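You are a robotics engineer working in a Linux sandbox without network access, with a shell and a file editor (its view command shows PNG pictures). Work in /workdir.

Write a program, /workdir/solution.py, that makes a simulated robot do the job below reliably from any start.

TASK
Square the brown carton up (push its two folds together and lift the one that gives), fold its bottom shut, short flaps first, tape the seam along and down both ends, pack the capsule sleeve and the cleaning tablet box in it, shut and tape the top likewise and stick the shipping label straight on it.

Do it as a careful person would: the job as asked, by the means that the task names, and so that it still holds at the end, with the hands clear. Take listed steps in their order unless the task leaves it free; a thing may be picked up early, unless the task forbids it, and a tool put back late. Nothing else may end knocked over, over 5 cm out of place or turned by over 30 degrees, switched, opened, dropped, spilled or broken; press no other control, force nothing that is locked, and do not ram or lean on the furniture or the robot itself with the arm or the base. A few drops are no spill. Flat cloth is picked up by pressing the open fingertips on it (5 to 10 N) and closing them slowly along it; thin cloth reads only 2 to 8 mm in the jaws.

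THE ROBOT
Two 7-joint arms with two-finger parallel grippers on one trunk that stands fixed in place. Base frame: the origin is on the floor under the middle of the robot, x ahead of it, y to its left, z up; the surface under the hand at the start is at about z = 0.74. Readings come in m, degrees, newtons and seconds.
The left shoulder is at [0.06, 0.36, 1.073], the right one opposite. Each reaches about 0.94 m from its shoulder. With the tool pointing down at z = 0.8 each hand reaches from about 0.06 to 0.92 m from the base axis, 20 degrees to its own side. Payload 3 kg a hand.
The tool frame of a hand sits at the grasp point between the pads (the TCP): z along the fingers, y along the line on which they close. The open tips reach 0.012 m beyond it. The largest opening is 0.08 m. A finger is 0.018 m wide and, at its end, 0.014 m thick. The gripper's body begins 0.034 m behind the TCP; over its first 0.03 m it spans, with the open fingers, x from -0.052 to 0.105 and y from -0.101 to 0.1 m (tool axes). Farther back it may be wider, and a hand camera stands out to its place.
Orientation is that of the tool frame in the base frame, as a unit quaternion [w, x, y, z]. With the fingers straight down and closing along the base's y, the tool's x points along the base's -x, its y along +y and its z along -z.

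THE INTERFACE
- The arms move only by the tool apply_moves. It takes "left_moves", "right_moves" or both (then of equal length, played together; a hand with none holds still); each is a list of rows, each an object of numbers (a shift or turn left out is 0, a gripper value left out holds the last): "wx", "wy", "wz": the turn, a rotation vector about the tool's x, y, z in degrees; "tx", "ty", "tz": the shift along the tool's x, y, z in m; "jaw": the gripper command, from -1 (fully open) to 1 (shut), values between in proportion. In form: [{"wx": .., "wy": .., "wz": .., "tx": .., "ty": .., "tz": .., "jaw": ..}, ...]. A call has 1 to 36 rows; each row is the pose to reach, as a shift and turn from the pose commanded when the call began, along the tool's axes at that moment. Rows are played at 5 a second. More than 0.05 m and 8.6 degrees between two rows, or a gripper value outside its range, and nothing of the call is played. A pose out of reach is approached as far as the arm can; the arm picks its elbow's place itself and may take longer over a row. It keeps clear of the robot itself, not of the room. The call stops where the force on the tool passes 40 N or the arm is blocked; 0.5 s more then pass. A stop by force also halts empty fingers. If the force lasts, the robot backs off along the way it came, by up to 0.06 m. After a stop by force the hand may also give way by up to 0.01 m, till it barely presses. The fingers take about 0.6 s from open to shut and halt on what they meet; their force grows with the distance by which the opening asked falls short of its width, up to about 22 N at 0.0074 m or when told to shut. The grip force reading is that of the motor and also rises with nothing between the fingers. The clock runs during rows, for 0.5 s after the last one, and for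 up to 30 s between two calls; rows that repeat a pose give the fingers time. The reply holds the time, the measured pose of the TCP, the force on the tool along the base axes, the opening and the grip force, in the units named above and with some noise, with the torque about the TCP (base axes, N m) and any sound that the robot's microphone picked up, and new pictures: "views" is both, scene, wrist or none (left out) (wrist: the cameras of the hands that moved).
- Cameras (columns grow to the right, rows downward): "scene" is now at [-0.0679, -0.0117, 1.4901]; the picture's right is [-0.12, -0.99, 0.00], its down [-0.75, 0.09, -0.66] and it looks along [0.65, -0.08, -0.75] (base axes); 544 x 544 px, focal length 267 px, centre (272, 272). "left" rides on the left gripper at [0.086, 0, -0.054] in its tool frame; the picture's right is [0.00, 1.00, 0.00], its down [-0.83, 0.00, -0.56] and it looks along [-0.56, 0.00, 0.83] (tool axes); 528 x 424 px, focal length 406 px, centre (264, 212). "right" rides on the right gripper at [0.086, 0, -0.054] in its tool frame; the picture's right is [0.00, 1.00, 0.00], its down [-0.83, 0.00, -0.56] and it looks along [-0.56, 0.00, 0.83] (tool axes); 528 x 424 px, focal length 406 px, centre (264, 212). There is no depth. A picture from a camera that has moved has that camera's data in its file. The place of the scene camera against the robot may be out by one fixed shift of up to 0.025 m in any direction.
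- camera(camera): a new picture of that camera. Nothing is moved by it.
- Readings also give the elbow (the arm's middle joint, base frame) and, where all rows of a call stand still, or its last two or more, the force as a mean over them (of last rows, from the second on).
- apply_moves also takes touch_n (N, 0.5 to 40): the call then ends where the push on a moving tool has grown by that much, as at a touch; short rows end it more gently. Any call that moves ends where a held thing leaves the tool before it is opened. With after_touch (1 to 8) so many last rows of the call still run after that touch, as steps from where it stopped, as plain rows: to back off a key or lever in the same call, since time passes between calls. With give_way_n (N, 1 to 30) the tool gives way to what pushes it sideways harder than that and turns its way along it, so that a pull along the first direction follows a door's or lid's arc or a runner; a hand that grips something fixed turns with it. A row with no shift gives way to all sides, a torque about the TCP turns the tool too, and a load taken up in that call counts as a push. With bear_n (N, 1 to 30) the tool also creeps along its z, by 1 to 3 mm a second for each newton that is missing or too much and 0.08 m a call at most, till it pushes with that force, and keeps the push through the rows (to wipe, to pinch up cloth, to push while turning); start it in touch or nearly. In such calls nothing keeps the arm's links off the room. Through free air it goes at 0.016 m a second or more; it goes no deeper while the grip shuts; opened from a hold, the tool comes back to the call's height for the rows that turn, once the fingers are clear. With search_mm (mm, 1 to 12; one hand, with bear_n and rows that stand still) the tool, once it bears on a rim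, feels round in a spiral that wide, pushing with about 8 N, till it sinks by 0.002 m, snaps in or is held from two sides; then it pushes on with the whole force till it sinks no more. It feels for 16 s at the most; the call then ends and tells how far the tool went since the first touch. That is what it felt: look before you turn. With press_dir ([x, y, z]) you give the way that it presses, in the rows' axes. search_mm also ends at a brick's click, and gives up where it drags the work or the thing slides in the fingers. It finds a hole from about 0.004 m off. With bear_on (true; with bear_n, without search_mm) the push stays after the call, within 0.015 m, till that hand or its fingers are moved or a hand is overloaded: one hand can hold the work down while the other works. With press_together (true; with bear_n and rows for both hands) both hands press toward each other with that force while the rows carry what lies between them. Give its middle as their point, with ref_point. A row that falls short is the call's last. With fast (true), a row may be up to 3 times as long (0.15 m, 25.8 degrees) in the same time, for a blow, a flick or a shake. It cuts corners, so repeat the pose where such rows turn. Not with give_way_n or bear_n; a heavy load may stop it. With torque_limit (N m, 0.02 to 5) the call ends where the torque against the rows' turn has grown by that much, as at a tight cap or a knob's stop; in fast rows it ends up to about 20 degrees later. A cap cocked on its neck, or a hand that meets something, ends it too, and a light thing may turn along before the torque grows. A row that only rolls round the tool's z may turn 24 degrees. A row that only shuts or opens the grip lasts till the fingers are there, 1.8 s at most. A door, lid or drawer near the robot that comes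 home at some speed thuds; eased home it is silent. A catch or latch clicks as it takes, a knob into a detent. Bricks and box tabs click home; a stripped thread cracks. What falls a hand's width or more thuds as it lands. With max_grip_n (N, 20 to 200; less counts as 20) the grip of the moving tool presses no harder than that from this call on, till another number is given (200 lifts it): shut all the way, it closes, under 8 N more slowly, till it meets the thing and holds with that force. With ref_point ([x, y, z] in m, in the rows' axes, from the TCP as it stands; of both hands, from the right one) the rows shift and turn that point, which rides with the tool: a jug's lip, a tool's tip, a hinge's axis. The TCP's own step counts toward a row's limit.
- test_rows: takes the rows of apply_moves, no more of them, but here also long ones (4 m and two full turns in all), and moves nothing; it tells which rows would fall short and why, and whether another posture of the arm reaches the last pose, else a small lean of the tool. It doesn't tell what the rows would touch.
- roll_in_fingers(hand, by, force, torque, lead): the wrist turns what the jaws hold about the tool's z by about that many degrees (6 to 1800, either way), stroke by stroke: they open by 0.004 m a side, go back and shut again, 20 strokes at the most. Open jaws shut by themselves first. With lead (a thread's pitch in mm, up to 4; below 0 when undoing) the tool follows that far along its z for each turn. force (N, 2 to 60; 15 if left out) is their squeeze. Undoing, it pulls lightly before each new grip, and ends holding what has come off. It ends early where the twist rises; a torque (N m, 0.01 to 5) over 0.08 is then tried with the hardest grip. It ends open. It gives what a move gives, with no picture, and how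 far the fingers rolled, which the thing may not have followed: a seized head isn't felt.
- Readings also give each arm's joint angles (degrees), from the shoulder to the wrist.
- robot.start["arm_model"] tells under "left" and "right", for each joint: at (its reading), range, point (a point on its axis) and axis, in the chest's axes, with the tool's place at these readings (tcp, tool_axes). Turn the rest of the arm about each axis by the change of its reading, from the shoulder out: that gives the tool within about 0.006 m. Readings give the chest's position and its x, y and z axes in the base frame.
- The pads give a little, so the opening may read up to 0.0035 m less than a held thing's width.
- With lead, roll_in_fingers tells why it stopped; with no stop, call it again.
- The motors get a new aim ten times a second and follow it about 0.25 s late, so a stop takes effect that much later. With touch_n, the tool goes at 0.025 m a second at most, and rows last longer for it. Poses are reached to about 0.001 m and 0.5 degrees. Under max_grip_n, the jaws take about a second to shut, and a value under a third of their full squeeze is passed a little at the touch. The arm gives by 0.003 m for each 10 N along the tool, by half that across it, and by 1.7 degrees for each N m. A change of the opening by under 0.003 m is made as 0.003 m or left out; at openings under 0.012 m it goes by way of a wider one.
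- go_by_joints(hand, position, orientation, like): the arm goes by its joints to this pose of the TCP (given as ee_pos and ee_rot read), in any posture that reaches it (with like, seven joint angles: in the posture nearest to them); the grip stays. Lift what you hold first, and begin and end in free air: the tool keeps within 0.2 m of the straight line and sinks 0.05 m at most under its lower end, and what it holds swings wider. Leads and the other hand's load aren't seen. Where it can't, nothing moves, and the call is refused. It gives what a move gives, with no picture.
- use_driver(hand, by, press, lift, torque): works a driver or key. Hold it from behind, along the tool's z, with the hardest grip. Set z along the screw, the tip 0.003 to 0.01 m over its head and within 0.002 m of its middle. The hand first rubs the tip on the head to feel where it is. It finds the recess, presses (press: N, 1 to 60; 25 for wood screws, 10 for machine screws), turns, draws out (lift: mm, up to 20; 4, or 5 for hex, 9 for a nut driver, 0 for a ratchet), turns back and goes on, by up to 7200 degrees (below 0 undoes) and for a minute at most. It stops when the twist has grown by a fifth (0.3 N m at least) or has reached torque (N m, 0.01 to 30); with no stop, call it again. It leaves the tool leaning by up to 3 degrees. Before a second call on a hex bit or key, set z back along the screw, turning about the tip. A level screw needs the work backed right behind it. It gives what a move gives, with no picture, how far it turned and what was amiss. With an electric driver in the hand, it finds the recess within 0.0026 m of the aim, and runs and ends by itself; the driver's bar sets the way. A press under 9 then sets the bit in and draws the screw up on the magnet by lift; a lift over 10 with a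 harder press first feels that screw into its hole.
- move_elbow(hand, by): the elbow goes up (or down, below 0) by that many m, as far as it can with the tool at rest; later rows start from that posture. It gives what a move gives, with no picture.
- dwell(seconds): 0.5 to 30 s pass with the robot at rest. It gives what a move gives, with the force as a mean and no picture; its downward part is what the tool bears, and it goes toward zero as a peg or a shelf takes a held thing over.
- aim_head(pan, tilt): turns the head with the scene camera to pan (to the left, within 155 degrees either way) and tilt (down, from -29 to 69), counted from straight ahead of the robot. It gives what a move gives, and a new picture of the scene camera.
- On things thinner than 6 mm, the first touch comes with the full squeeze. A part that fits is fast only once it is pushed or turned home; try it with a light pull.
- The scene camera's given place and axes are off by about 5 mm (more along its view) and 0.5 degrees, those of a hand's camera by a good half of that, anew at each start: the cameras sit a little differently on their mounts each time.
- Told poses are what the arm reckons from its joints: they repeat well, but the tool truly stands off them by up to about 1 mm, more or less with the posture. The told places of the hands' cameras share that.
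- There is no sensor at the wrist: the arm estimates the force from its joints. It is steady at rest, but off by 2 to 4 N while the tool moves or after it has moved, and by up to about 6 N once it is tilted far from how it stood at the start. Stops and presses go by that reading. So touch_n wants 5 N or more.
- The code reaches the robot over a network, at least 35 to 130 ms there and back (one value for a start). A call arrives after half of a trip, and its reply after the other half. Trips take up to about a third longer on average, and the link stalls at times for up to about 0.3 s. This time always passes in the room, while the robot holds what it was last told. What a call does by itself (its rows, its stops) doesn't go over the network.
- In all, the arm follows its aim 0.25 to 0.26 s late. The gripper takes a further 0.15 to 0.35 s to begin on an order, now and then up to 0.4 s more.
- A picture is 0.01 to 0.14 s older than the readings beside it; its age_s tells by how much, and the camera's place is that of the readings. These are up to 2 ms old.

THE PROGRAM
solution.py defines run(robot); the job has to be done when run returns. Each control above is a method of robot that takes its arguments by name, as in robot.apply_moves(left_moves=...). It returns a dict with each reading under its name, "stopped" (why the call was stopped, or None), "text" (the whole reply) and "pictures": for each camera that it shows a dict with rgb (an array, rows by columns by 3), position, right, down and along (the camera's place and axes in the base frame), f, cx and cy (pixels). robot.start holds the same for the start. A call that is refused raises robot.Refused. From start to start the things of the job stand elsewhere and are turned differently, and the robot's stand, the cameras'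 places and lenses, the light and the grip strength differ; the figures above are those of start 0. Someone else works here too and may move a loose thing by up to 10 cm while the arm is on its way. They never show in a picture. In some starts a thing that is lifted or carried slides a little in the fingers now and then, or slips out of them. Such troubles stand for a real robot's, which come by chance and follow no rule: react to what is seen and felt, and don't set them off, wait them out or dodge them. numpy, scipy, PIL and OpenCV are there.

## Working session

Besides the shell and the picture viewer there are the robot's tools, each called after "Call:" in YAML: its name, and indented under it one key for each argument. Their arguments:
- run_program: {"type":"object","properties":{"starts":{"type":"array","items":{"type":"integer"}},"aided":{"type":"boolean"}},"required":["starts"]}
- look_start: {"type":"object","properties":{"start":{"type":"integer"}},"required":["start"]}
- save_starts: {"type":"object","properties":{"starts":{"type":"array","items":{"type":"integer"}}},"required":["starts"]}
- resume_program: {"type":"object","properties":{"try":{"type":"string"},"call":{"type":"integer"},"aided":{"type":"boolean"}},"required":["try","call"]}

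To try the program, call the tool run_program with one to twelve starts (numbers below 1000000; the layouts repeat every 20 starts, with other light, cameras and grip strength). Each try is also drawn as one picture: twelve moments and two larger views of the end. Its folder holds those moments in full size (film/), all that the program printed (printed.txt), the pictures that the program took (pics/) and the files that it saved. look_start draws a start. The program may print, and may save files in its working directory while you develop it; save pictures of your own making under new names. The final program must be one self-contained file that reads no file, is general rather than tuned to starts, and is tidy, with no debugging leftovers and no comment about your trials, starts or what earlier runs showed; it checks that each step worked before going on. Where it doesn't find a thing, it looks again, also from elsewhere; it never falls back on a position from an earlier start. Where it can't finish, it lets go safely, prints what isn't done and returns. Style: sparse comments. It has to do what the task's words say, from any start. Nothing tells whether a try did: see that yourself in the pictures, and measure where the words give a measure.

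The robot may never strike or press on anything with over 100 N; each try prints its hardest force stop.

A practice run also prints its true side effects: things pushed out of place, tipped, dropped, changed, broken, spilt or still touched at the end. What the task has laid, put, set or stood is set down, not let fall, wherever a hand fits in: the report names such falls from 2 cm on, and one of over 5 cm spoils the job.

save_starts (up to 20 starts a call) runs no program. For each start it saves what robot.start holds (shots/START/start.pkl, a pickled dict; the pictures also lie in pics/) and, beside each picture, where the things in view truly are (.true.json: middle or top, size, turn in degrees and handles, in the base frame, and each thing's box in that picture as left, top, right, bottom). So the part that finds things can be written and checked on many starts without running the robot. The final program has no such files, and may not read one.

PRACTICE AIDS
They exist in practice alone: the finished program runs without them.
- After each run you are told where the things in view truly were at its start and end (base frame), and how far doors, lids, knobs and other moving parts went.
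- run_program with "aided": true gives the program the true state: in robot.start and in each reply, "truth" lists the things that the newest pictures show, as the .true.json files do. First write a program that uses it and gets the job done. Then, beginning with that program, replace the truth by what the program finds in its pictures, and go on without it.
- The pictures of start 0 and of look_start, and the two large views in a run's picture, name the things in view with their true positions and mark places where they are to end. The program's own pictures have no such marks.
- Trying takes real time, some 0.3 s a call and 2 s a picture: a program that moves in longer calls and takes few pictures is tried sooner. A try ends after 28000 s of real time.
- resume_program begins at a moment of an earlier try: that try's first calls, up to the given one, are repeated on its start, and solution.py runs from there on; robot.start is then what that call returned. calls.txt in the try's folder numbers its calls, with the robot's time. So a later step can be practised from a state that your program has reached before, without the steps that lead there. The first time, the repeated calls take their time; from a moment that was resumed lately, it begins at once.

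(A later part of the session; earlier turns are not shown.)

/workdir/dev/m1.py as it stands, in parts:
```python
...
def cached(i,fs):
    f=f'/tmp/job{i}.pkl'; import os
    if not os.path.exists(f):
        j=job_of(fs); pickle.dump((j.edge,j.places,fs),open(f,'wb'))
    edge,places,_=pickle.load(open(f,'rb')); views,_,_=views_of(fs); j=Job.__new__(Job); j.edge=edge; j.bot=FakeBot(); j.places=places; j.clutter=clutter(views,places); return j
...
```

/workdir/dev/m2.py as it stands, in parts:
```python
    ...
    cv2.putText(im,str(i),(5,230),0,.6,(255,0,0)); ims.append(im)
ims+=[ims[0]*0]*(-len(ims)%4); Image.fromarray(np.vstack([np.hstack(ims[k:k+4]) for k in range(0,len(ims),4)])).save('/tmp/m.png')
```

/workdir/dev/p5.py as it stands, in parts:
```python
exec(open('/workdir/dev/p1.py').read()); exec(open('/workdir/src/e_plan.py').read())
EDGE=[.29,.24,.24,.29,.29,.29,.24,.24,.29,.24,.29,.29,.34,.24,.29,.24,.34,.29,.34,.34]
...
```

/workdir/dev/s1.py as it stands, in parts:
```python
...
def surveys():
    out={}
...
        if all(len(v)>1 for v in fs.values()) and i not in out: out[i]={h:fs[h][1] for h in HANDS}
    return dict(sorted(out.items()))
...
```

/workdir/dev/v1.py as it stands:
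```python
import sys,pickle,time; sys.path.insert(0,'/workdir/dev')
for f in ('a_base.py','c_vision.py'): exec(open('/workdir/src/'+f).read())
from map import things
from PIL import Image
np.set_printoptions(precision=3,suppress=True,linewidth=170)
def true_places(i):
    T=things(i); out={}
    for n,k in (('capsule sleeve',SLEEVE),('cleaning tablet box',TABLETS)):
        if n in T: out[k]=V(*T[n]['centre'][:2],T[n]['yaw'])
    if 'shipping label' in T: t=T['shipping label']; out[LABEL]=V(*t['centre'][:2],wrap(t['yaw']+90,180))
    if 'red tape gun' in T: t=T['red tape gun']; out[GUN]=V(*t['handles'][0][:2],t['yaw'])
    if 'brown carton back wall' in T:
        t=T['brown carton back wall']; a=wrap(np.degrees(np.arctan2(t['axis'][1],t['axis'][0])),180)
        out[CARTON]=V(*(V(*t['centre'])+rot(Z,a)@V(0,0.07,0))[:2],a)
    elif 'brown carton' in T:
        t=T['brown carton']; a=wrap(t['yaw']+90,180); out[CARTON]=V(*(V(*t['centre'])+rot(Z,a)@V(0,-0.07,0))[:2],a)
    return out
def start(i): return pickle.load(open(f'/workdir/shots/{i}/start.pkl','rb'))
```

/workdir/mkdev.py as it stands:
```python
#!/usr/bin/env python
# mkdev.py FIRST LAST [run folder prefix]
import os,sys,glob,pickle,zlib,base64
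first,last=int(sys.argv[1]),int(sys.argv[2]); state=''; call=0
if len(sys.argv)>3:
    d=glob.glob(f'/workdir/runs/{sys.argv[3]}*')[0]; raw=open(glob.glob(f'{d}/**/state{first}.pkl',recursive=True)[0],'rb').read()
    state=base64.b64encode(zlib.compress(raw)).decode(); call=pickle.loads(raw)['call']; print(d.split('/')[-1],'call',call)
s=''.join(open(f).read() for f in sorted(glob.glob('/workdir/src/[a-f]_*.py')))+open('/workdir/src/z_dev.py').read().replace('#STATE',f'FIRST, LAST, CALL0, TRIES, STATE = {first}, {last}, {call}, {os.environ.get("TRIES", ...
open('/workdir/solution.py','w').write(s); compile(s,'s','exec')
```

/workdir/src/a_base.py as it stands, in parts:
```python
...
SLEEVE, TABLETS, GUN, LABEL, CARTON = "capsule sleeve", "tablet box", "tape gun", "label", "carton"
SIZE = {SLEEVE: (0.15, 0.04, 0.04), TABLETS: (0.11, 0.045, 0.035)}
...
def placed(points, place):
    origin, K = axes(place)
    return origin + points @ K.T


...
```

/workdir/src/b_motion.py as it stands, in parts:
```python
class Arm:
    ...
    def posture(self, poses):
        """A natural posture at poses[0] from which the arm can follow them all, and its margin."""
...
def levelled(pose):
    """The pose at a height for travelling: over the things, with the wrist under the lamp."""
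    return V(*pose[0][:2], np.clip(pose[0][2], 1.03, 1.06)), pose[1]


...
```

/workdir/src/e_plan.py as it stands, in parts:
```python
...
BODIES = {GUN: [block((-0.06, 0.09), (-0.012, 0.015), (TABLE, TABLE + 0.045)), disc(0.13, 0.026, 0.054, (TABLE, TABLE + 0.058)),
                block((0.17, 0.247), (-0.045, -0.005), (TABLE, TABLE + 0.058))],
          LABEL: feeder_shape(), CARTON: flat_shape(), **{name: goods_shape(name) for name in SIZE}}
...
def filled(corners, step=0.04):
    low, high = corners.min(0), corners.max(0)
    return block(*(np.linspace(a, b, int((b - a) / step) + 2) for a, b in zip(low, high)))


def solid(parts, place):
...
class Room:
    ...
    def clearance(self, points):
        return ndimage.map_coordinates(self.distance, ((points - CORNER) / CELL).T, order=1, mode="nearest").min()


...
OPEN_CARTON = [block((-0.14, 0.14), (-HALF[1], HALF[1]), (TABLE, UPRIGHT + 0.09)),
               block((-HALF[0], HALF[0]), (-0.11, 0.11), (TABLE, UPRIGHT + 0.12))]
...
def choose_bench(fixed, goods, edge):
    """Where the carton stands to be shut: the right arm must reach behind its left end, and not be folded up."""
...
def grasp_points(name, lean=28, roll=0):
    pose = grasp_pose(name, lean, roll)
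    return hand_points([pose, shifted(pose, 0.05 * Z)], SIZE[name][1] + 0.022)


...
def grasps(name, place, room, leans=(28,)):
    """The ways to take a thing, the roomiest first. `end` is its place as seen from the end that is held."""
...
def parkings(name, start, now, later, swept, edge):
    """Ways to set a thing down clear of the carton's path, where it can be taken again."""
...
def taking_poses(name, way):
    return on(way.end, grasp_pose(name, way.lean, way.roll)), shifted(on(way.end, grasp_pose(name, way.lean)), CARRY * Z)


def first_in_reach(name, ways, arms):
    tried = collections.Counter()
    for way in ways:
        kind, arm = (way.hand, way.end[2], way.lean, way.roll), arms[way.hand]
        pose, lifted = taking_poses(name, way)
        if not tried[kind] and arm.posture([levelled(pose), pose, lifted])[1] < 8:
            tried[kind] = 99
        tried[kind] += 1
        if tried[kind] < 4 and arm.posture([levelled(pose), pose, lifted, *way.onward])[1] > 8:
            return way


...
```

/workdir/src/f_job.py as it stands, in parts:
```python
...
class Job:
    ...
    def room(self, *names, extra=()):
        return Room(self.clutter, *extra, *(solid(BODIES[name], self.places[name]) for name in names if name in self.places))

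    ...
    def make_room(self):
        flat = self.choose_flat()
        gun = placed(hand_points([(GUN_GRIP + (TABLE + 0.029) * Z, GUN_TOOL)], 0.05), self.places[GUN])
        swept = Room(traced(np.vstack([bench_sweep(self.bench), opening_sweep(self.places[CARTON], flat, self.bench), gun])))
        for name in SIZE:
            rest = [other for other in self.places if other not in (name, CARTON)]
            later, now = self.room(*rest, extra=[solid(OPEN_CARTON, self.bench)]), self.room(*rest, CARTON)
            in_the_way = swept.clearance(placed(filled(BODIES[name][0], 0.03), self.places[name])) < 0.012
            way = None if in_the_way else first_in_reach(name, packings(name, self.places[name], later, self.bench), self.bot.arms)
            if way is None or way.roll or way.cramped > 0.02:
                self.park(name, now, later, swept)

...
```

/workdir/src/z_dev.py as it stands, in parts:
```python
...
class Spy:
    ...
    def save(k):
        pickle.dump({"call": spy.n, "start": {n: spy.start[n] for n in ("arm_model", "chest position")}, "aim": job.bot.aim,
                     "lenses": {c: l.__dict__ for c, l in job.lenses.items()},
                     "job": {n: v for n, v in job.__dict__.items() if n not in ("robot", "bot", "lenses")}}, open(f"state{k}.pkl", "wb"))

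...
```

```bash
cd /workdir/dev && cat s1.py && cat > m4.py <<'EOF'
from m1 import *
import time
S=surveys()
for i in [int(a) for a in sys.argv[1:]]:
    j=cached(i,S[i]); j.bench=choose_bench(j.room(GUN,LABEL),j.room(*SIZE),j.edge)
    def park(name,now,later,swept):
        t0=time.time()
        ways=list(parkings(name,j.places[name],now,later,swept,j.edge))
        print(i,name,j.places[name].round(2),len(ways),'%.0fs'%(time.time()-t0))
        print(' takes',[(w.hand[0],int(w.end[2]),w.lean,w.roll,int(w.cramped*1000),int(ARM[w.hand].posture([levelled(taking_poses(name,w)[0]),*taking_poses(name,w)])[1])) for w in grasps(name,j.places[name],now,(0,14,-14,28)) if w.roll==0])
        seen=set()
        for w in ways:
            key=(w.hand,tuple((w.goal[:2]/0.08).round()),w.goal[2])
            if key in seen: continue
            seen.add(key)
            if len(seen)>14: break
            pose,lifted=taking_poses(name,w)
            body=placed(filled(BODIES[name][0],0.03),w.goal)
            print('  ',w.hand[0],int(w.end[2]),w.lean,w.roll,'c%.0f'%(w.cramped*1000),w.goal.round(2),'swept %.0f later %.0f'%(1000*swept.clearance(body),1000*later.clearance(placed(grasp_points(name),w.goal))),'margin %.0f'%ARM[w.hand].posture([levelled(pose),pose,lifted,*w.onward])[1])
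        w=first_in_reach(name,ways,ARM); j.places[name]=w.goal
    j.park=park; j.make_room()
EOF
python m4.py 2 12
```

```text
import sys,pickle,time,glob,json; sys.path.insert(0,'/workdir/dev')
from v1 import *
for f in ('b_motion.py','d_poses.py','e_plan.py','f_job.py'): exec(open('/workdir/src/'+f).read())
for f in ('a_base.py','c_vision.py'): exec(open('/workdir/src/'+f).read())
def pic(f):
    j=json.load(open(f[:-4]+'.json')); j['rgb']=np.array(Image.open(f).convert('RGB')); return j
def surveys():
    out={}
    for d in sorted([d for d in glob.glob('/workdir/runs/*_start*') if int(d.split('/')[-1][:3])>=76 and (glob.glob(d+'/state0.pkl') or '086' in d)]):
        i=int(d.split('start')[1])%20; fs={h:sorted(glob.glob(f'{d}/pics/*_{h}.png')) for h in HANDS}
        if all(len(v)>1 for v in fs.values()) and i not in out: out[i]={h:fs[h][1] for h in HANDS}
    return dict(sorted(out.items()))
def views_of(fs):
    P={h:pic(fs[h]) for h in HANDS}; lens={h:Lens() for h in HANDS}
    for h in HANDS: lens[h].find_shift([P[h]],0.08)
    edge=float(np.percentile(sum((View(P[h],lens[h]).table_starts() for h in HANDS),[]),25))
    return [View(P[h],lens[h],edge) for h in HANDS],edge,P
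if __name__=='__main__':
    for i,fs in surveys().items():
        views,edge,P=views_of(fs); T=true_places(i%40 if i<40 else i%20); s=f'{i} '
        for name,shape in SHAPES.items():
            rs=[v.search(name,shape) for v in views]; k=int(rs[1][0]>rs[0][0]); m,p=rs[k]
            e='--' if p is None or name not in T else '%.0f %.0f %.0f'%(*(p-T[name])[:2]*1000,wrap(p[2]-T[name][2],180))
            s+=f'| {name[:3]} {"LR"[k]}{m:.2f} {e} '
        print(s)
2 capsule sleeve [  0.59  -0.04 -64.  ] 2652 3s
 takes [('l', -64, 0, 0, 0, 3), ('l', 116, 0, 0, 0, 54), ('l', -64, 14, 0, 0, -14), ('l', 116, -14, 0, 0, 48), ('r', -64, 0, 0, 0, 60), ('r', 116, 0, 0, 0, 24), ('l', -64, 28, 0, 1, -27), ('r', -64, 14, 0, 1, 59), ('r', 116, -14, 0, 1, 2), ('r', -64, 28, 0, 2, 55), ('l', -64, -14, 0, 27, 6), ('l', 116, 14, 0, 27, 31), ('r', -64, -14, 0, 27, 60), ('r', 116, 14, 0, 27, 38), ('l', 116, 28, 0, 73, -312), ('r', 116, 28, 0, 74, 51)]
   r 116 0 0 c7 [ 0.7  -0.52 90.  ] swept 94 later 32 margin 24
   r -64 0 0 c7 [   0.68   -0.56 -120.  ] swept 102 later 31 margin 52
   r 116 0 0 c8 [ 0.7 -0.5 90. ] swept 90 later 28 margin 24
   l -64 0 0 c16 [   0.64    0.14 -150.  ] swept 37 later 19 margin -20
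   l -64 0 0 c17 [   0.66    0.12 -120.  ] swept 36 later 17 margin -32
   l 116 0 0 c18 [  0.62   0.16 120.  ] swept 58 later 17 margin 54
   r -64 0 0 c18 [   0.66   -0.58 -120.  ] swept 95 later 34 margin 50
   l -64 0 0 c21 [   0.68    0.12 -120.  ] swept 48 later 17 margin -32
   l -64 14 0 c26 [ 0.64  0.18 90.  ] swept 73 later 20 margin -14
   l 116 0 0 c26 [ 0.28  0.1  90.  ] swept 34 later 12 margin 7
   l -64 14 0 c29 [ 0.68  0.18 90.  ] swept 92 later 15 margin -14
   r 116 0 0 c30 [ 0.66 -0.44 90.  ] swept 40 later 5 margin 24
   r 116 0 0 c30 [  0.66  -0.46 120.  ] swept 22 later 28 margin 24
   l -64 14 0 c31 [  0.6   0.2 150. ] swept 57 later 52 margin -14
2 tablet box [ 0.61 -0.3  63.5 ] 2859 3s
 takes [('r', 63, 0, 0, 0, -17), ('r', 243, 0, 0, 0, 47), ('r', 63, 14, 0, 0, 11), ('r', 243, -14, 0, 0, 41), ('r', 63, 28, 0, 1, 30), ('l', 63, 0, 0, 4, -490), ('l', 243, 0, 0, 4, -217), ('l', 63, 14, 0, 5, -675), ('l', 243, -14, 0, 5, -301), ('l', 63, 28, 0, 6, -639), ('r', 63, -14, 0, 33, -49), ('r', 243, 14, 0, 33, 57), ('l', 63, -14, 0, 37, -174), ('l', 243, 14, 0, 37, -310), ('r', 243, 28, 0, 86, 57), ('l', 243, 28, 0, 91, -224)]
   l 243 0 0 c9 [   0.66    0.12 -120.  ] swept 55 later 31 margin -218
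   l 243 0 0 c11 [   0.64    0.14 -150.  ] swept 55 later 28 margin -218
   l 63 0 0 c12 [  0.62   0.16 120.  ] swept 62 later 35 margin -490
   l 63 0 0 c15 [ 0.3   0.12 60.  ] swept 39 later 35 margin -490
   l 63 14 0 c18 [ 0.66  0.18 90.  ] swept 84 later 39 margin -675
   l 63 0 0 c23 [ 0.28  0.1  90.  ] swept 38 later 21 margin -490
   l 243 0 0 c25 [   0.68    0.14 -120.  ] swept 80 later 15 margin -218
   l 243 14 14 c26 [ 0.68  0.18 90.  ] swept 95 later 31 margin -14
   l 63 28 0 c28 [ 0.68  0.22 90.  ] swept 96 later 48 margin -640
   l 63 0 0 c31 [ 0.3  0.1 60. ] swept 33 later 15 margin -490
   l 63 14 0 c38 [  0.6   0.2 150. ] swept 61 later 38 margin -675
   l 63 14 0 c38 [ 0.28  0.12 90.  ] swept 40 later 40 margin -675
   r 243 0 0 c41 [   0.3     0.02 -120.  ] swept 16 later 21 margin 25
   l 63 28 0 c41 [ 0.66  0.22 90.  ] swept 85 later 31 margin -640
12 capsule sleeve [  0.69  -0.05 -71.5 ] 4149 4s
 takes [('l', -71, 28, 0, 1, 5), ('r', -71, 28, 0, 2, 32), ('l', -71, 14, 0, 21, -9), ('l', 108, -14, 0, 21, 48), ('r', -71, 14, 0, 22, 41), ('r', 108, -14, 0, 22, 5), ('l', -71, 0, 0, 63, -10), ('l', 108, 0, 0, 63, 28), ('r', -71, 0, 0, 64, 47), ('r', 108, 0, 0, 64, 21), ('l', -71, -14, 0, 90, -103), ('l', 108, 14, 0, 90, -153), ('r', -71, -14, 0, 91, 48), ('r', 108, 14, 0, 91, 33), ('l', 108, 28, 0, 117, -643), ('r', 108, 28, 0, 118, 44)]
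   l -71 28 0 c5 [   0.44    0.3  -180.  ] swept 41 later 38 margin 5
   l -71 28 0 c5 [   0.42    0.3  -180.  ] swept 41 later 50 margin 5
   l -71 28 0 c6 [  0.44   0.32 150.  ] swept 40 later 34 margin 5
   l -71 28 0 c7 [  0.42   0.34 150.  ] swept 48 later 52 margin 5
   l -71 28 0 c7 [   0.4     0.28 -120.  ] swept 29 later 41 margin 5
   l -71 28 0 c7 [ 0.38  0.26 90.  ] swept 32 later 61 margin 5
   l -71 28 0 c7 [ 0.38  0.28 90.  ] swept 33 later 77 margin 5
   l -71 28 0 c7 [ 0.4   0.36 90.  ] swept 47 later 94 margin 5
   l -71 28 0 c7 [  0.44   0.36 120.  ] swept 45 later 53 margin 5
   l -71 28 0 c7 [  0.42   0.36 120.  ] swept 47 later 69 margin 5
   l -71 28 0 c8 [  0.46   0.34 120.  ] swept 32 later 29 margin 5
   l -71 28 0 c9 [  0.42   0.34 120.  ] swept 29 later 60 margin 5
   r -71 28 0 c11 [ 0.36 -0.48 90.  ] swept 40 later 27 margin 21
   r -71 28 0 c11 [   0.4    -0.42 -120.  ] swept 34 later 27 margin 24
12 tablet box [  0.7   -0.27 -78.75] 4260 4s
 takes [('r', 101, 28, 0, 38, 52), ('r', -78, 0, 0, 41, 56), ('r', 101, 0, 0, 41, 32), ('l', 101, 28, 0, 42, -748), ('l', -78, 0, 0, 45, -366), ('l', 101, 0, 0, 45, -394), ('r', -78, -14, 0, 62, 55), ('r', 101, 14, 0, 62, 44), ('r', -78, 28, 0, 65, 53), ('r', -78, 14, 0, 65, 55), ('r', 101, -14, 0, 65, 12), ('l', -78, -14, 0, 66, -521), ('l', 101, 14, 0, 66, -738), ('l', -78, 28, 0, 69, -22), ('l', -78, 14, 0, 69, -303), ('l', 101, -14, 0, 69, -328)]
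   l 101 0 -14 c14 [ 0.38  0.24 90.  ] swept 32 later 58 margin -270
   l 101 0 -14 c14 [ 0.38  0.28 90.  ] swept 34 later 93 margin -270
   l 101 0 -14 c14 [  0.46   0.34 120.  ] swept 43 later 42 margin -270
   l 101 0 -14 c14 [  0.4    0.32 120.  ] swept 34 later 80 margin -270
   l 101 0 -14 c14 [  0.48   0.36 120.  ] swept 68 later 38 margin -270
   l -78 0 14 c14 [   0.4    0.3 -120. ] swept 39 later 37 margin -188
   l 101 0 -14 c14 [ 0.42  0.36 90.  ] swept 67 later 79 margin -270
   l 101 0 -14 c14 [  0.42   0.36 120.  ] swept 63 later 77 margin -270
   l 101 0 -14 c14 [  0.46   0.32 150.  ] swept 49 later 36 margin -270
   l 101 0 -14 c14 [  0.42   0.32 150.  ] swept 34 later 63 margin -270
   l -78 0 14 c14 [   0.4     0.28 -150.  ] swept 32 later 49 margin -188
   l 101 0 -14 c15 [   0.46    0.3  -180.  ] swept 38 later 37 margin -270
   l 101 0 -14 c15 [   0.42    0.3  -180.  ] swept 40 later 51 margin -270
   l 101 0 -14 c16 [ 0.44  0.34 90.  ] swept 46 later 55 margin -270
```

```bash
cd /workdir && python - <<'EOF'
import re
s=open('src/f_job.py').read()
old=s[s.index("        for name in SIZE:\n            rest = [other"):s.index("            in_the_way =")]
new='''        for name, others in ((TABLETS, ()), (SLEEVE, (TABLETS,))):
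            later = self.room(GUN, LABEL, *others, extra=[solid(OPEN_CARTON, self.bench)])
            now = self.room(*(other for other in self.places if other != name))
'''
s=s.replace(old,new)
open('src/f_job.py','w').write(s)
s=open('src/e_plan.py').read()
s=s.replace("lifted])[1] < 8:","lifted])[1] < 4:").replace("*way.onward])[1] > 8:","*way.onward])[1] > 4:")
open('src/e_plan.py','w').write(s)
EOF
cd dev && (python m2.py 0 1 2 3 4 5 6 7 > /tmp/a.txt; cp /tmp/m.png /tmp/ma.png) & cd /workdir/dev && sed 's#/tmp/m.png#/tmp/mb.png#' m2.py > /tmp/m2b.py && cp /tmp/m2b.py m2b.py && python m2b.py 8 9 10 11 12 13 14 > /tmp/b.txt; wait; cat /tmp/a.txt /tmp/b.txt; cd /workdir && python -c "
from PIL import Image; import numpy as np
Image.fromarray(np.vstack([np.array(Image.open(f)) for f in ('/tmp/ma.png','/tmp/mb.png')])).save('/tmp/m.png')"
```

```text
0 [ 0.43 -0.16 -2.  ] [ 0.43  -0.165  5.   ] cl [10 35 20 54] | tab r c5 l14 r0 g28 [ 0.32 -0.5  90.  ] | cap l c9 l0 r-14 g26 [ 0.36  0.22 60.  ] | pack  l1 r1 5s
1 [ 0.43 -0.07 -2.  ] [ 0.46 -0.03 15.  ] cl [ 5  1  0 18] | tab l c6 l0 r0 g27 [  0.66   0.24 120.  ] | pack  l15 l1 4s
2 [ 0.44 -0.17 -2.  ] [ 0.475 -0.18  20.   ] cl [17 40 20 53] | tab r c7 l0 r0 g21 [   0.68   -0.54 -120.  ] | cap l c16 l0 r0 g25 [   0.64    0.14 -150.  ] | pack  l3 r1 4s
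3 [ 0.42 -0.07 -5.  ] [ 0.445  0.    -5.   ] cl [23 39 26 13] | tab r c13 l0 r0 g51 [  0.62  -0.2  150.  ] | cap r c15 l0 r0 g19 [ 0.32 -0.58 90.  ] | pack  r1 r2 6s
4 [ 0.42 -0.11 -2.  ] [ 0.43  -0.075 10.   ] cl [10 32 22 31] | tab l c7 l-14 r0 g24 [  0.5    0.36 150.  ] | cap l c2 l0 r0 g45 [  0.4   0.3 120. ] | pack  l1 l1 4s
5 [ 0.43 -0.11 -2.  ] [ 0.445 -0.15   0.   ] cl [26 40 26 37] | tab r c9 l28 r0 g25 [  0.64  -0.4  -90.  ] | cap l c1 l0 r0 g25 [   0.46    0.2  -180.  ] | pack  l1 r1 4s
6 [ 0.43 -0.13 -2.  ] [ 0.43  -0.135  5.   ] cl [32 33 28 52] | tab r c26 l28 r0 g19 [   0.3    -0.52 -120.  ] | cap l c2 l0 r0 g27 [   0.62    0.18 -120.  ] | pack  l1 r1 6s
7 [ 0.43 -0.12 -2.  ] [  0.46  -0.12 -15.  ] cl [ 8 58 10 71] | tab r c4 l28 r0 g22 [  0.66  -0.38 -90.  ] | cap l c2 l0 r0 g43 [  0.6    0.26 150.  ] | pack  l1 r1 4s
8 [ 0.42 -0.05 -2.  ] [ 0.415 -0.03   5.   ] cl [ 8 43 22 30] | tab r c7 l28 r0 g30 [  0.62  -0.12 120.  ] | cap l c2 l0 r0 g28 [  0.38   0.42 120.  ] | pack  l1 r1 4s
9 [ 0.43 -0.11  4.  ] [ 0.4   -0.075  5.   ] cl [17 41 22 54] | tab r c7 l14 r0 g25 [   0.7    -0.56 -120.  ] | cap l c2 l0 r0 g24 [ 0.34  0.34 90.  ] | pack  l1 r1 4s
10 [ 0.435 -0.1   -2.   ] [ 0.446 -0.121  0.   ] cl [18 37 26 38] | tab l c3 l0 r0 g22 [ 0.38  0.24 90.  ] | cap l c15 l28 r0 g25 [  0.44   0.34 120.  ] | pack  l2 l1 4s
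11 [ 0.43 -0.15 -5.  ] [ 0.43 -0.15  5.  ] cl [20 24 30 18] | tab l c11 l0 r0 g17 [   0.36    0.2  -120.  ] | pack  l1 l1 4s
12 [ 0.43 -0.1  -2.  ] [ 0.499 -0.051 10.   ] cl [36 33 47 40] | tab r c9 l0 r-14 g20 [ 0.38 -0.42 90.  ] | cap l c5 l28 r0 g28 [   0.44    0.3  -180.  ] | pack  l1 r1 4s
13 [ 0.45 -0.12 -2.  ] [ 0.49  -0.135 15.   ] cl [10 26 18 57] | tab r c3 l0 r0 g23 [   0.68   -0.42 -120.  ] | cap l c3 l14 r0 g44 [ 0.34  0.2  60.  ] | pack  l1 r1 4s
14 [ 0.43 -0.1  -2.  ] [ 0.448 -0.117  0.   ] cl [18 35 27 56] | tab l c9 l14 r0 g18 [   0.38    0.24 -120.  ] | cap l c24 l0 r-14 g26 [  0.44   0.36 150.  ] | pack  l10 l1 5s
```

View /tmp/m.png

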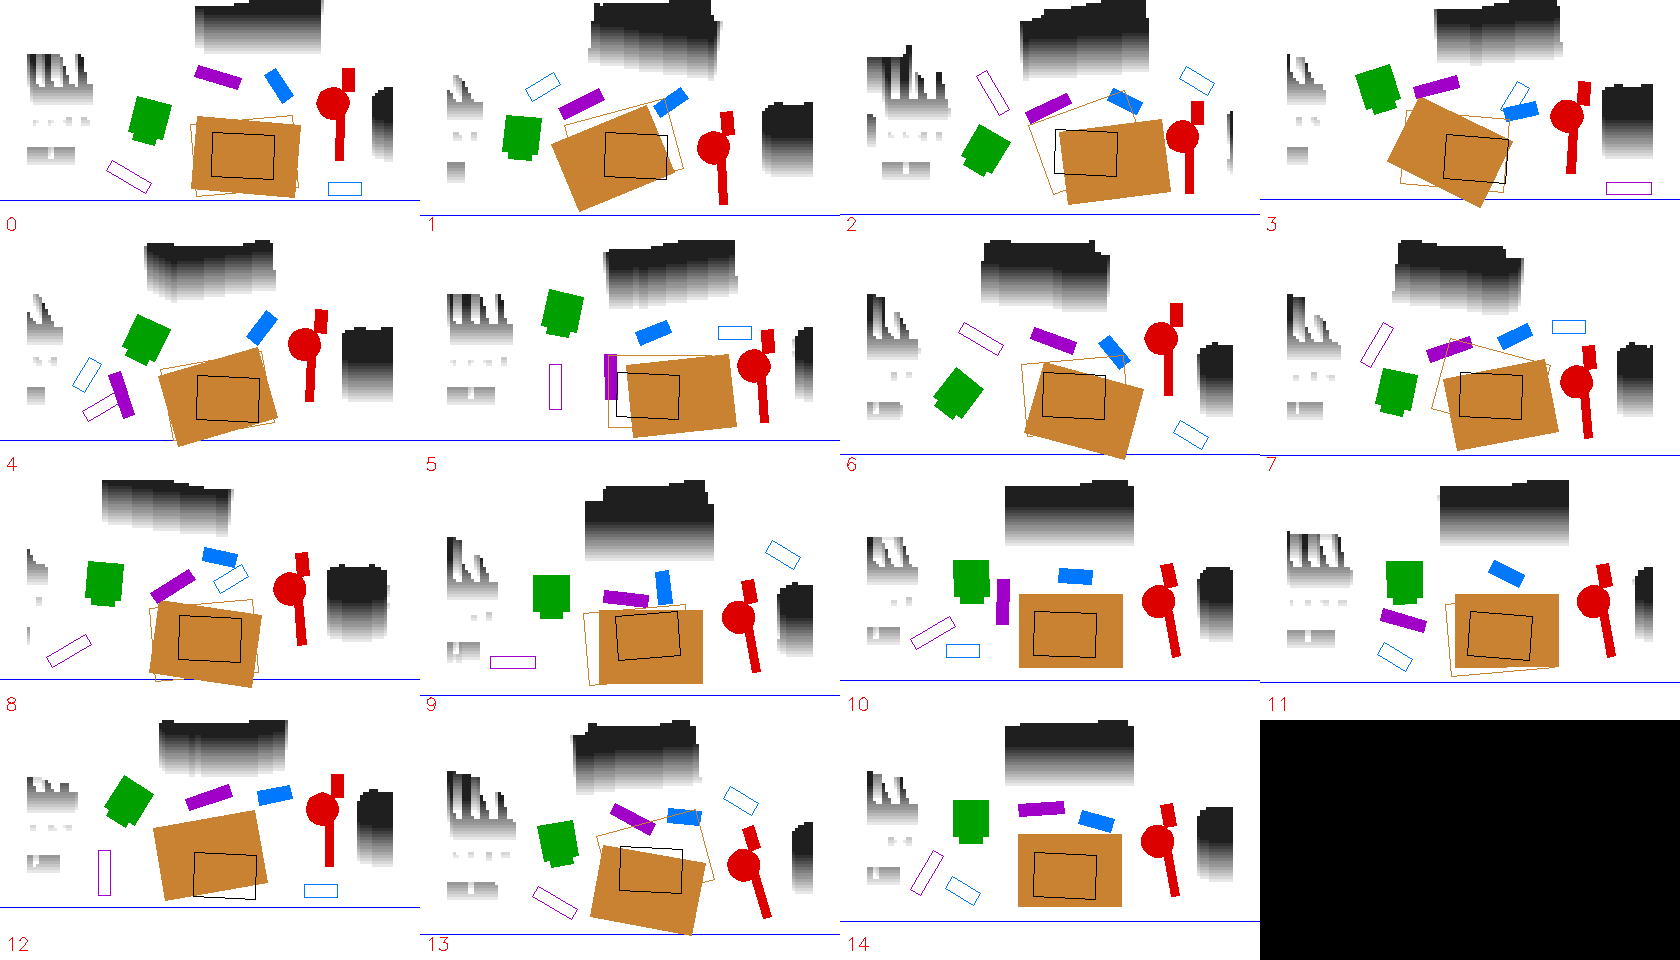

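```bash
cd /workdir && rm dev/m2b.py
./mkdev.py 0 17
```

```text
(no output)
```

Call:
run_program:
  starts: [103,106,112,117]
  aided: true

```text
start 103: the program ran to its end; ended at 871 s after 323 calls; force stops 0; side effects: capsule sleeve was let fall 2 cm into its place; cleaning tablet box was let fall 3 cm into its place; picture: runs/094_start103/film.png
truly, at the start (base frame, m): brown carton middle [0.47, 0.075, 0.742], turned -117.0 degrees; capsule sleeve middle [0.656, 0.066, 0.76], turned 103.0 degrees; brown carton inside top [0.43, 0.095, 0.813], turned -117.0 degrees; cleaning tablet box middle [0.574, -0.223, 0.757], turned -79.0 degrees; shipping label middle [0.632, 0.252, 0.815], turned -71.0 degrees; brown carton back top flap middle [0.484, -0.089, 0.751], turned to 0.0 degrees (shut 90.0, open 0.0); long dark post middle [0.615, 0.455, 0.832], turned -90.0 degrees; brown carton back wall middle [0.407, -0.05, 0.751], turned to 178.0 degrees (shut 90.0, open 0.0); brown carton front top flap middle [0.547, 0.036, 0.742], turned to 0.0 degrees (shut 90.0, open 0.0); long dark post middle [0.615, 0.505, 0.832], turned -90.0 degrees; brown carton left top flap middle [0.557, 0.065, 0.748], turned to 0.0 degrees (shut 90.0, open 0.0); label feeder middle [0.657, 0.261, 0.777], turned -71.0 degrees; brown carton back bottom flap middle [0.33, -0.011, 0.751], turned to 0.0 degrees (shut 90.0, open 0.0); brown carton left wall middle [0.483, 0.102, 0.748], turned to 2.0 degrees (shut 90.0, open 0.0); brass thumb nut middle [0.535, 0.46, 0.75], turned -90.0 degrees; leaflet middle [0.825, -0.147, 0.873], turned -86.0 degrees
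truly, at the end (base frame, m): brown carton middle [0.495, -0.057, 0.792], turned -89.0 degrees; shipping label middle [0.451, -0.052, 0.845], turned 1.0 degrees; folded orange t-shirt middle [0.521, -0.585, 0.791], turned -90.0 degrees; long dark post middle [0.615, 0.455, 0.832], turned -90.0 degrees; folded orange t-shirt middle [0.522, -0.59, 0.771], turned -89.0 degrees; red tape gun middle [0.524, -0.384, 0.769], turned -4.0 degrees; long dark post middle [0.615, 0.505, 0.832], turned -90.0 degrees; brass thumb nut middle [0.535, 0.46, 0.75], turned -90.0 degrees; folded orange t-shirt middle [0.52, -0.583, 0.75], turned -91.0 degrees; brass thumb nut middle [0.535, 0.515, 0.75], turned -90.0 degrees; pale shelf middle [0.42, 0.57, 0.745], turned -90.0 degrees; short pale post middle [0.615, 0.555, 0.818], turned -90.0 degrees; brown carton right top flap middle [0.424, -0.124, 0.839], turned to 89.8 degrees (shut 90.0, open 0.0); brown carton right wall middle [0.425, -0.16, 0.792], turned to 89.8 degrees (shut 90.0, open 0.0); label feeder middle [0.657, 0.261, 0.777], turned -72.0 degrees; steel collar middle [0.535, 0.575, 0.744], turned -90.0 degrees
truly, parts that move: brown carton back top flap turns from 90 (shut) to 0 (open) degrees: 0 at the start, -112.1 to 90.2 on the way, 90.1 at the end; brown carton back wall turns from 90 (shut) to 0 (open) degrees: 178 at the start, 48.1 to 178 on the way, 90.2 at the end; brown carton front top flap turns from 90 (shut) to 0 (open) degrees: 0 at the start, -111.4 to 90.1 on the way, 90.1 at the end; brown carton left top flap turns from 90 (shut) to 0 (open) degrees: 0 at the start, 0 to 135.8 on the way, 89.8 at the end; brown carton back bottom flap turns from 90 (shut) to 0 (open) degrees: 0 at the start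, 0 to 90.4 on the way, 90 at the end; brown carton left wall turns from 90 (shut) to 0 (open) degrees: 2 at the start, 2 to 131.9 on the way, 89.8 at the end; brown carton left bottom flap turns from 90 (shut) to 0 (open) degrees: 0 at the start, 0 to 152.1 on the way, 89.7 at the end; brown carton front bottom flap turns from 90 (shut) to 0 (open) degrees: 0 at the start, 0 to 90.4 on the way, 90 at the end
  SLID 190 cap [45. -1. 42.] [52. -0. 32.] -91.0 17
  SLID 191 cap [52. -0. 32.] [48. -1. 54.] -93.0 0
  SLID 209 tab [29.  1. 31.] [20. -1. 56.] 85.0 0
END 17

start 106: the program ran to its end; ended at 832 s after 296 calls; force stops 0; side effects: capsule sleeve was let fall 2 cm into its place; cleaning tablet box was let fall 3 cm into its place; picture: runs/094_start106/film.png
truly, at the start (base frame, m): capsule sleeve middle [0.608, -0.056, 0.76], turned 70.0 degrees; brown carton inside top [0.355, -0.084, 0.813], turned -105.0 degrees; cleaning tablet box middle [0.575, -0.263, 0.757], turned -141.0 degrees; shipping label middle [0.416, 0.271, 0.815], turned -129.0 degrees; label feeder middle [0.437, 0.255, 0.777], turned -129.0 degrees; brown carton back top flap middle [0.444, -0.254, 0.751], turned to 0.0 degrees (shut 90.0, open 0.0); brown carton back wall middle [0.361, -0.231, 0.751], turned to 178.0 degrees (shut 90.0, open 0.0); brown carton left top flap middle [0.485, -0.089, 0.748], turned to 0.0 degrees (shut 90.0, open 0.0); brown carton back bottom flap middle [0.277, -0.208, 0.751], turned to 0.0 degrees (shut 90.0, open 0.0); brown carton left wall middle [0.406, -0.067, 0.748], turned to 2.0 degrees (shut 90.0, open 0.0); long dark post middle [0.565, 0.405, 0.832], turned -90.0 degrees; red tape gun middle [0.584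, -0.427, 0.769], turned 0.0 degrees; brown carton front top flap middle [0.481, -0.119, 0.742], turned to 0.0 degrees (shut 90.0, open 0.0); leaflet middle [0.81, -0.038, 0.873], turned -94.0 degrees; brown carton left bottom flap middle [0.326, -0.045, 0.748], turned to 0.0 degrees (shut 90.0, open 0.0); long dark post middle [0.565, 0.455, 0.832], turned -90.0 degrees
truly, at the end (base frame, m): brown carton middle [0.507, -0.12, 0.792], turned -91.0 degrees; shipping label middle [0.416, 0.272, 0.815], turned -129.0 degrees; label feeder middle [0.436, 0.256, 0.777], turned -129.0 degrees; long dark post middle [0.565, 0.405, 0.832], turned -90.0 degrees; brass thumb nut middle [0.485, 0.41, 0.75], turned -90.0 degrees; brass thumb nut middle [0.485, 0.465, 0.75], turned -90.0 degrees; pale shelf middle [0.37, 0.52, 0.745], turned -90.0 degrees; small carafe middle [0.395, 0.665, 0.774], turned -90.0 degrees; post rack middle [0.565, 0.48, 0.758], turned -90.0 degrees; slate tower foot middle [0.5, 0.71, 0.753], turned -90.0 degrees; brown carton left wall middle [0.437, -0.017, 0.792], turned to 89.8 degrees (shut 90.0, open 0.0); cork coaster middle [0.395, 0.755, 0.745], turned -90.0 degrees; brown carton left top flap middle [0.436, -0.052, 0.839], turned to 90.0 degrees (shut 90.0, open 0.0); leaflet middle [0.728, 0.71, 0.873], turned -90.0 degrees
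truly, parts that move: brown carton back top flap turns from 90 (shut) to 0 (open) degrees: 0 at the start, -112.5 to 90.4 on the way, 90.3 at the end; brown carton back wall turns from 90 (shut) to 0 (open) degrees: 178 at the start, 47.3 to 178 on the way, 90.2 at the end; brown carton left top flap turns from 90 (shut) to 0 (open) degrees: 0 at the start, 0 to 134.9 on the way, 90 at the end; brown carton back bottom flap turns from 90 (shut) to 0 (open) degrees: 0 at the start, 0 to 90.3 on the way, 90 at the end; brown carton left wall turns from 90 (shut) to 0 (open) degrees: 2 at the start, 2 to 132.7 on the way, 89.8 at the end; brown carton front top flap turns from 90 (shut) to 0 (open) degrees: 0 at the start, -112 to 90.3 on the way, 90.3 at the end; brown carton left bottom flap turns from 90 (shut) to 0 (open) degrees: 0 at the start, 0 to 151.2 on the way, 89.7 at the end; brown carton front bottom flap turns from 90 (shut) to 0 (open) degrees: 0 at the start, 0 to 90.3 on the way, 90 at the end
  SLID 186 cap [47.  0. 42.] [54.  0. 31.] -93.0 16
  SLID 187 cap [54.  0. 31.] [50. -1. 52.] -94.0 0
  SLID 201 tab [28.  2. 31.] [23.  2. 57.] -94.0 0
  ! 278 right hand out of reach, approached as far as the arm can: row 8 (row 8: the arm would meet the other arm; short by 0.022 m and 0.0 degrees)
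FAILED 15 c278 ['stick_label', 'take_label', 'enter', 'move_all', 'play'] the right arm fell short
  MOVED leaflet calls 222 279 t799 [ 0.81  -0.038  0.873] [0.728 0.71  0.873] tcp 0.23>0.40
  ! 280 left hand out of reach, approached as far as the arm can: row 2 (row 2: the arm would meet the other arm; short by 0.025 m and 0.0 degrees)
  ! 295 right hand out of reach, approached as far as the arm can: row 10 (row 10: the arm would meet the other arm; short by 0.02 m and 0.0 degrees)
FAILED 15 c295 ['stick_label', 'take_label', 'enter', 'move_all', 'play'] the right arm fell short

start 112: the program ran to its end; ended at 441 s after 178 calls; force stops 0; side effects: none; picture: runs/094_start112/film.png
truly, at the start (base frame, m): brown carton middle [0.491, 0.02, 0.742], turned -80.0 degrees; capsule sleeve middle [0.693, -0.049, 0.76], turned -76.0 degrees; brown carton inside top [0.447, 0.013, 0.813], turned -80.0 degrees; cleaning tablet box middle [0.695, -0.269, 0.757], turned 94.0 degrees; shipping label middle [0.661, 0.229, 0.815], turned -123.0 degrees; brown carton right top flap middle [0.601, -0.133, 0.744], turned to -0.0 degrees (shut 90.0, open 0.0); brown carton back top flap middle [0.6, -0.103, 0.751], turned to 0.0 degrees (shut 90.0, open 0.0); brown carton back wall middle [0.515, -0.118, 0.751], turned to 178.0 degrees (shut 90.0, open 0.0); red tape gun middle [0.616, -0.435, 0.769], turned -1.0 degrees; label feeder middle [0.683, 0.214, 0.777], turned -123.0 degrees; long dark post middle [0.665, 0.405, 0.832], turned -90.0 degrees; leaflet middle [0.853, -0.101, 0.873], turned -92.0 degrees; brown carton back bottom flap middle [0.43, -0.132, 0.751], turned to 0.0 degrees (shut 90.0, open 0.0); long dark post middle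 [0.665, 0.455, 0.832], turned -90.0 degrees; brown carton left top flap middle [0.567, 0.064, 0.748], turned to 0.0 degrees (shut 90.0, open 0.0); brown carton left wall middle [0.485, 0.05, 0.748], turned to 2.0 degrees (shut 90.0, open 0.0)
truly, at the end (base frame, m): brown carton middle [0.513, 0.022, 0.861], turned 139.0 degrees; capsule sleeve middle [0.4, 0.26, 0.76], turned -120.0 degrees; brown carton inside top [0.466, -0.033, 0.906], turned 139.0 degrees; cleaning tablet box middle [0.376, -0.42, 0.757], turned 90.0 degrees; shipping label middle [0.661, 0.229, 0.815], turned -123.0 degrees; brown carton left bottom flap middle [0.518, -0.078, 0.908], turned to 90.8 degrees (shut 90.0, open 0.0); brown carton front bottom flap middle [0.495, 0.0, 0.934], turned to 52.4 degrees (shut 90.0, open 0.0); brown carton left wall middle [0.545, -0.1, 0.861], turned to 91.8 degrees (shut 90.0, open 0.0); brown carton back bottom flap middle [0.409, -0.107, 0.94], turned to -37.6 degrees (shut 90.0, open 0.0); brown carton right bottom flap middle [0.419, 0.01, 0.907], turned to 91.2 degrees (shut 90.0, open 0.0); brown carton back wall middle [0.423, -0.09, 0.861], turned to 88.2 degrees (shut 90.0, open 0.0); brown carton left top flap middle [0.545, -0.1, 0.779], turned to -0.0 degrees (shut 90.0, open 0.0); brown carton right wall middle [0.391, 0.032, 0.861], turned to 91.8 degrees (shut 90.0, open 0.0); brown carton front top flap middle [0.513, 0.021, 0.775], turned to 1.0 degrees (shut 90.0, open 0.0); brown carton back top flap middle [0.423, -0.09, 0.775], turned to -0.2 degrees (shut 90.0, open 0.0); leaflet middle [0.853, -0.101, 0.873], turned -92.0 degrees
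truly, parts that move: brown carton right top flap turns from 90 (shut) to 0 (open) degrees: -0 at the start, -0 to -0 on the way, 0 at the end; brown carton back top flap turns from 90 (shut) to 0 (open) degrees: 0 at the start, -3.6 to 2.1 on the way, -0.2 at the end; brown carton back wall turns from 90 (shut) to 0 (open) degrees: 178 at the start, 47.6 to 178 on the way, 88.2 at the end; brown carton back bottom flap turns from 90 (shut) to 0 (open) degrees: 0 at the start, -75.4 to 90.4 on the way, -37.6 at the end; brown carton left top flap turns from 90 (shut) to 0 (open) degrees: 0 at the start, 0 to 0 on the way, -0 at the end; brown carton left wall turns from 90 (shut) to 0 (open) degrees: 2 at the start, 2 to 132.4 on the way, 91.8 at the end; brown carton front top flap turns from 90 (shut) to 0 (open) degrees: 0 at the start, -1.2 to 3.3 on the way, 1 at the end; brown carton left bottom flap turns from 90 (shut) to 0 (open) degrees: 0 at the start, 0 to 150.3 on the way, 90.8 at the end
  SLID 124 gun [-40.  17.  13.] [-39.  26.  11.] 77.0 88
  SLID 127 gun [-43.  21.   9.] [-45.  32.   6.] 77.0 82
  SLID 128 gun [-45.  32.   6.] [-52.  27.   2.] 70.0 80
  SLID 130 gun [-55.  23.   1.] [-59.  15.  -2.] 61.0 77
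  SLID 133 gun [-59.  15.  -2.] [-54.  17.  30.] 0.0 8
  SLID 134 gun [-54.  17.  30.] [-58.  17.  22.] 0.0 0
  car 0.464 -0.041 [-19.5] m0.39 err -4 -7 -68.9 bb-38 bt-0 bw88 lb91 lw92
  car 0.466 -0.039 [47.] m0.49 err -2 -5 -2.4 bb-38 bt-0 bw88 lb91 lw92
FAILED 8 c158 ['turn_upright', 'locate', 'search'] the carton wasn't found
  car 0.465 -0.041 [-19.2] m0.39 err -4 -7 -68.6 bb-38 bt-0 bw88 lb91 lw92
FAILED 8 c177 ['turn_upright', 'locate', 'search'] the carton wasn't found

start 117: the program ran to its end; ended at 845 s after 302 calls; force stops 0; side effects: cleaning tablet box was let fall 2 cm into its place; picture: runs/094_start117/film.png
truly, at the start (base frame, m): capsule sleeve middle [0.513, 0.145, 0.76], turned -5.0 degrees; brown carton inside top [0.38, -0.058, 0.813], turned -89.0 degrees; cleaning tablet box middle [0.627, -0.128, 0.757], turned -57.0 degrees; shipping label middle [0.696, 0.254, 0.815], turned -62.0 degrees; label feeder middle [0.719, 0.267, 0.777], turned -62.0 degrees; long dark post middle [0.615, 0.455, 0.832], turned -90.0 degrees; long dark post middle [0.615, 0.505, 0.832], turned -90.0 degrees; brown carton back top flap middle [0.514, -0.195, 0.751], turned to 0.0 degrees (shut 90.0, open 0.0); brown carton back wall middle [0.428, -0.197, 0.751], turned to 178.0 degrees (shut 90.0, open 0.0); red tape gun middle [0.583, -0.387, 0.769], turned -3.0 degrees; short pale post middle [0.615, 0.555, 0.818], turned -90.0 degrees; brown carton front top flap middle [0.511, -0.055, 0.742], turned to 0.0 degrees (shut 90.0, open 0.0); post rack middle [0.615, 0.53, 0.758], turned -90.0 degrees; brown carton left top flap middle [0.506, -0.025, 0.748], turned to 0.0 degrees (shut 90.0, open 0.0); brass thumb nut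 middle [0.535, 0.515, 0.75], turned -90.0 degrees; leaflet middle [0.807, -0.064, 0.873], turned -95.0 degrees
truly, at the end (base frame, m): brown carton middle [0.508, -0.097, 0.792], turned -88.0 degrees; shipping label middle [0.466, -0.1, 0.845], turned -178.0 degrees; folded orange t-shirt middle [0.522, -0.585, 0.791], turned -90.0 degrees; long dark post middle [0.615, 0.455, 0.832], turned -90.0 degrees; folded orange t-shirt middle [0.522, -0.59, 0.771], turned -89.0 degrees; long dark post middle [0.615, 0.505, 0.832], turned -90.0 degrees; brass thumb nut middle [0.535, 0.46, 0.75], turned -90.0 degrees; folded orange t-shirt middle [0.521, -0.583, 0.75], turned -91.0 degrees; brown carton right top flap middle [0.439, -0.165, 0.839], turned to 89.9 degrees (shut 90.0, open 0.0); brown carton right wall middle [0.439, -0.201, 0.792], turned to 89.8 degrees (shut 90.0, open 0.0); red tape gun middle [0.585, -0.385, 0.769], turned -3.0 degrees; brass thumb nut middle [0.535, 0.515, 0.75], turned -90.0 degrees; pale shelf middle [0.42, 0.57, 0.745], turned -90.0 degrees; short pale post middle [0.615, 0.555, 0.818], turned -90.0 degrees; brown carton back top flap middle [0.4, -0.1, 0.843], turned to 90.2 degrees (shut 90.0, open 0.0); post rack middle [0.615, 0.53, 0.758], turned -90.0 degrees
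truly, parts that move: brown carton back top flap turns from 90 (shut) to 0 (open) degrees: 0 at the start, -111.4 to 90.3 on the way, 90.2 at the end; brown carton back wall turns from 90 (shut) to 0 (open) degrees: 178 at the start, 47.9 to 178 on the way, 90.2 at the end; brown carton front top flap turns from 90 (shut) to 0 (open) degrees: 0 at the start, -111.6 to 90.3 on the way, 90.2 at the end; brown carton left top flap turns from 90 (shut) to 0 (open) degrees: 0 at the start, 0 to 135.1 on the way, 89.9 at the end; brown carton back bottom flap turns from 90 (shut) to 0 (open) degrees: 0 at the start, 0 to 90.4 on the way, 90 at the end; brown carton left bottom flap turns from 90 (shut) to 0 (open) degrees: 0 at the start, 0 to 150.9 on the way, 89.7 at the end; brown carton left wall turns from 90 (shut) to 0 (open) degrees: 2 at the start, 2 to 132.1 on the way, 89.8 at the end; brown carton right bottom flap turns from 90 (shut) to 0 (open) degrees: -0 at the start, -0 to 150.5 on the way, 89.7 at the end
  SLID 178 cap [44.  0. 42.] [51. -0. 31.] 88.0 17
  SLID 179 cap [51. -0. 31.] [47. -1. 53.] 87.0 0
  SLID 194 tab [29.  1. 30.] [21.  3. 56.] -86.0 0
END 17
```

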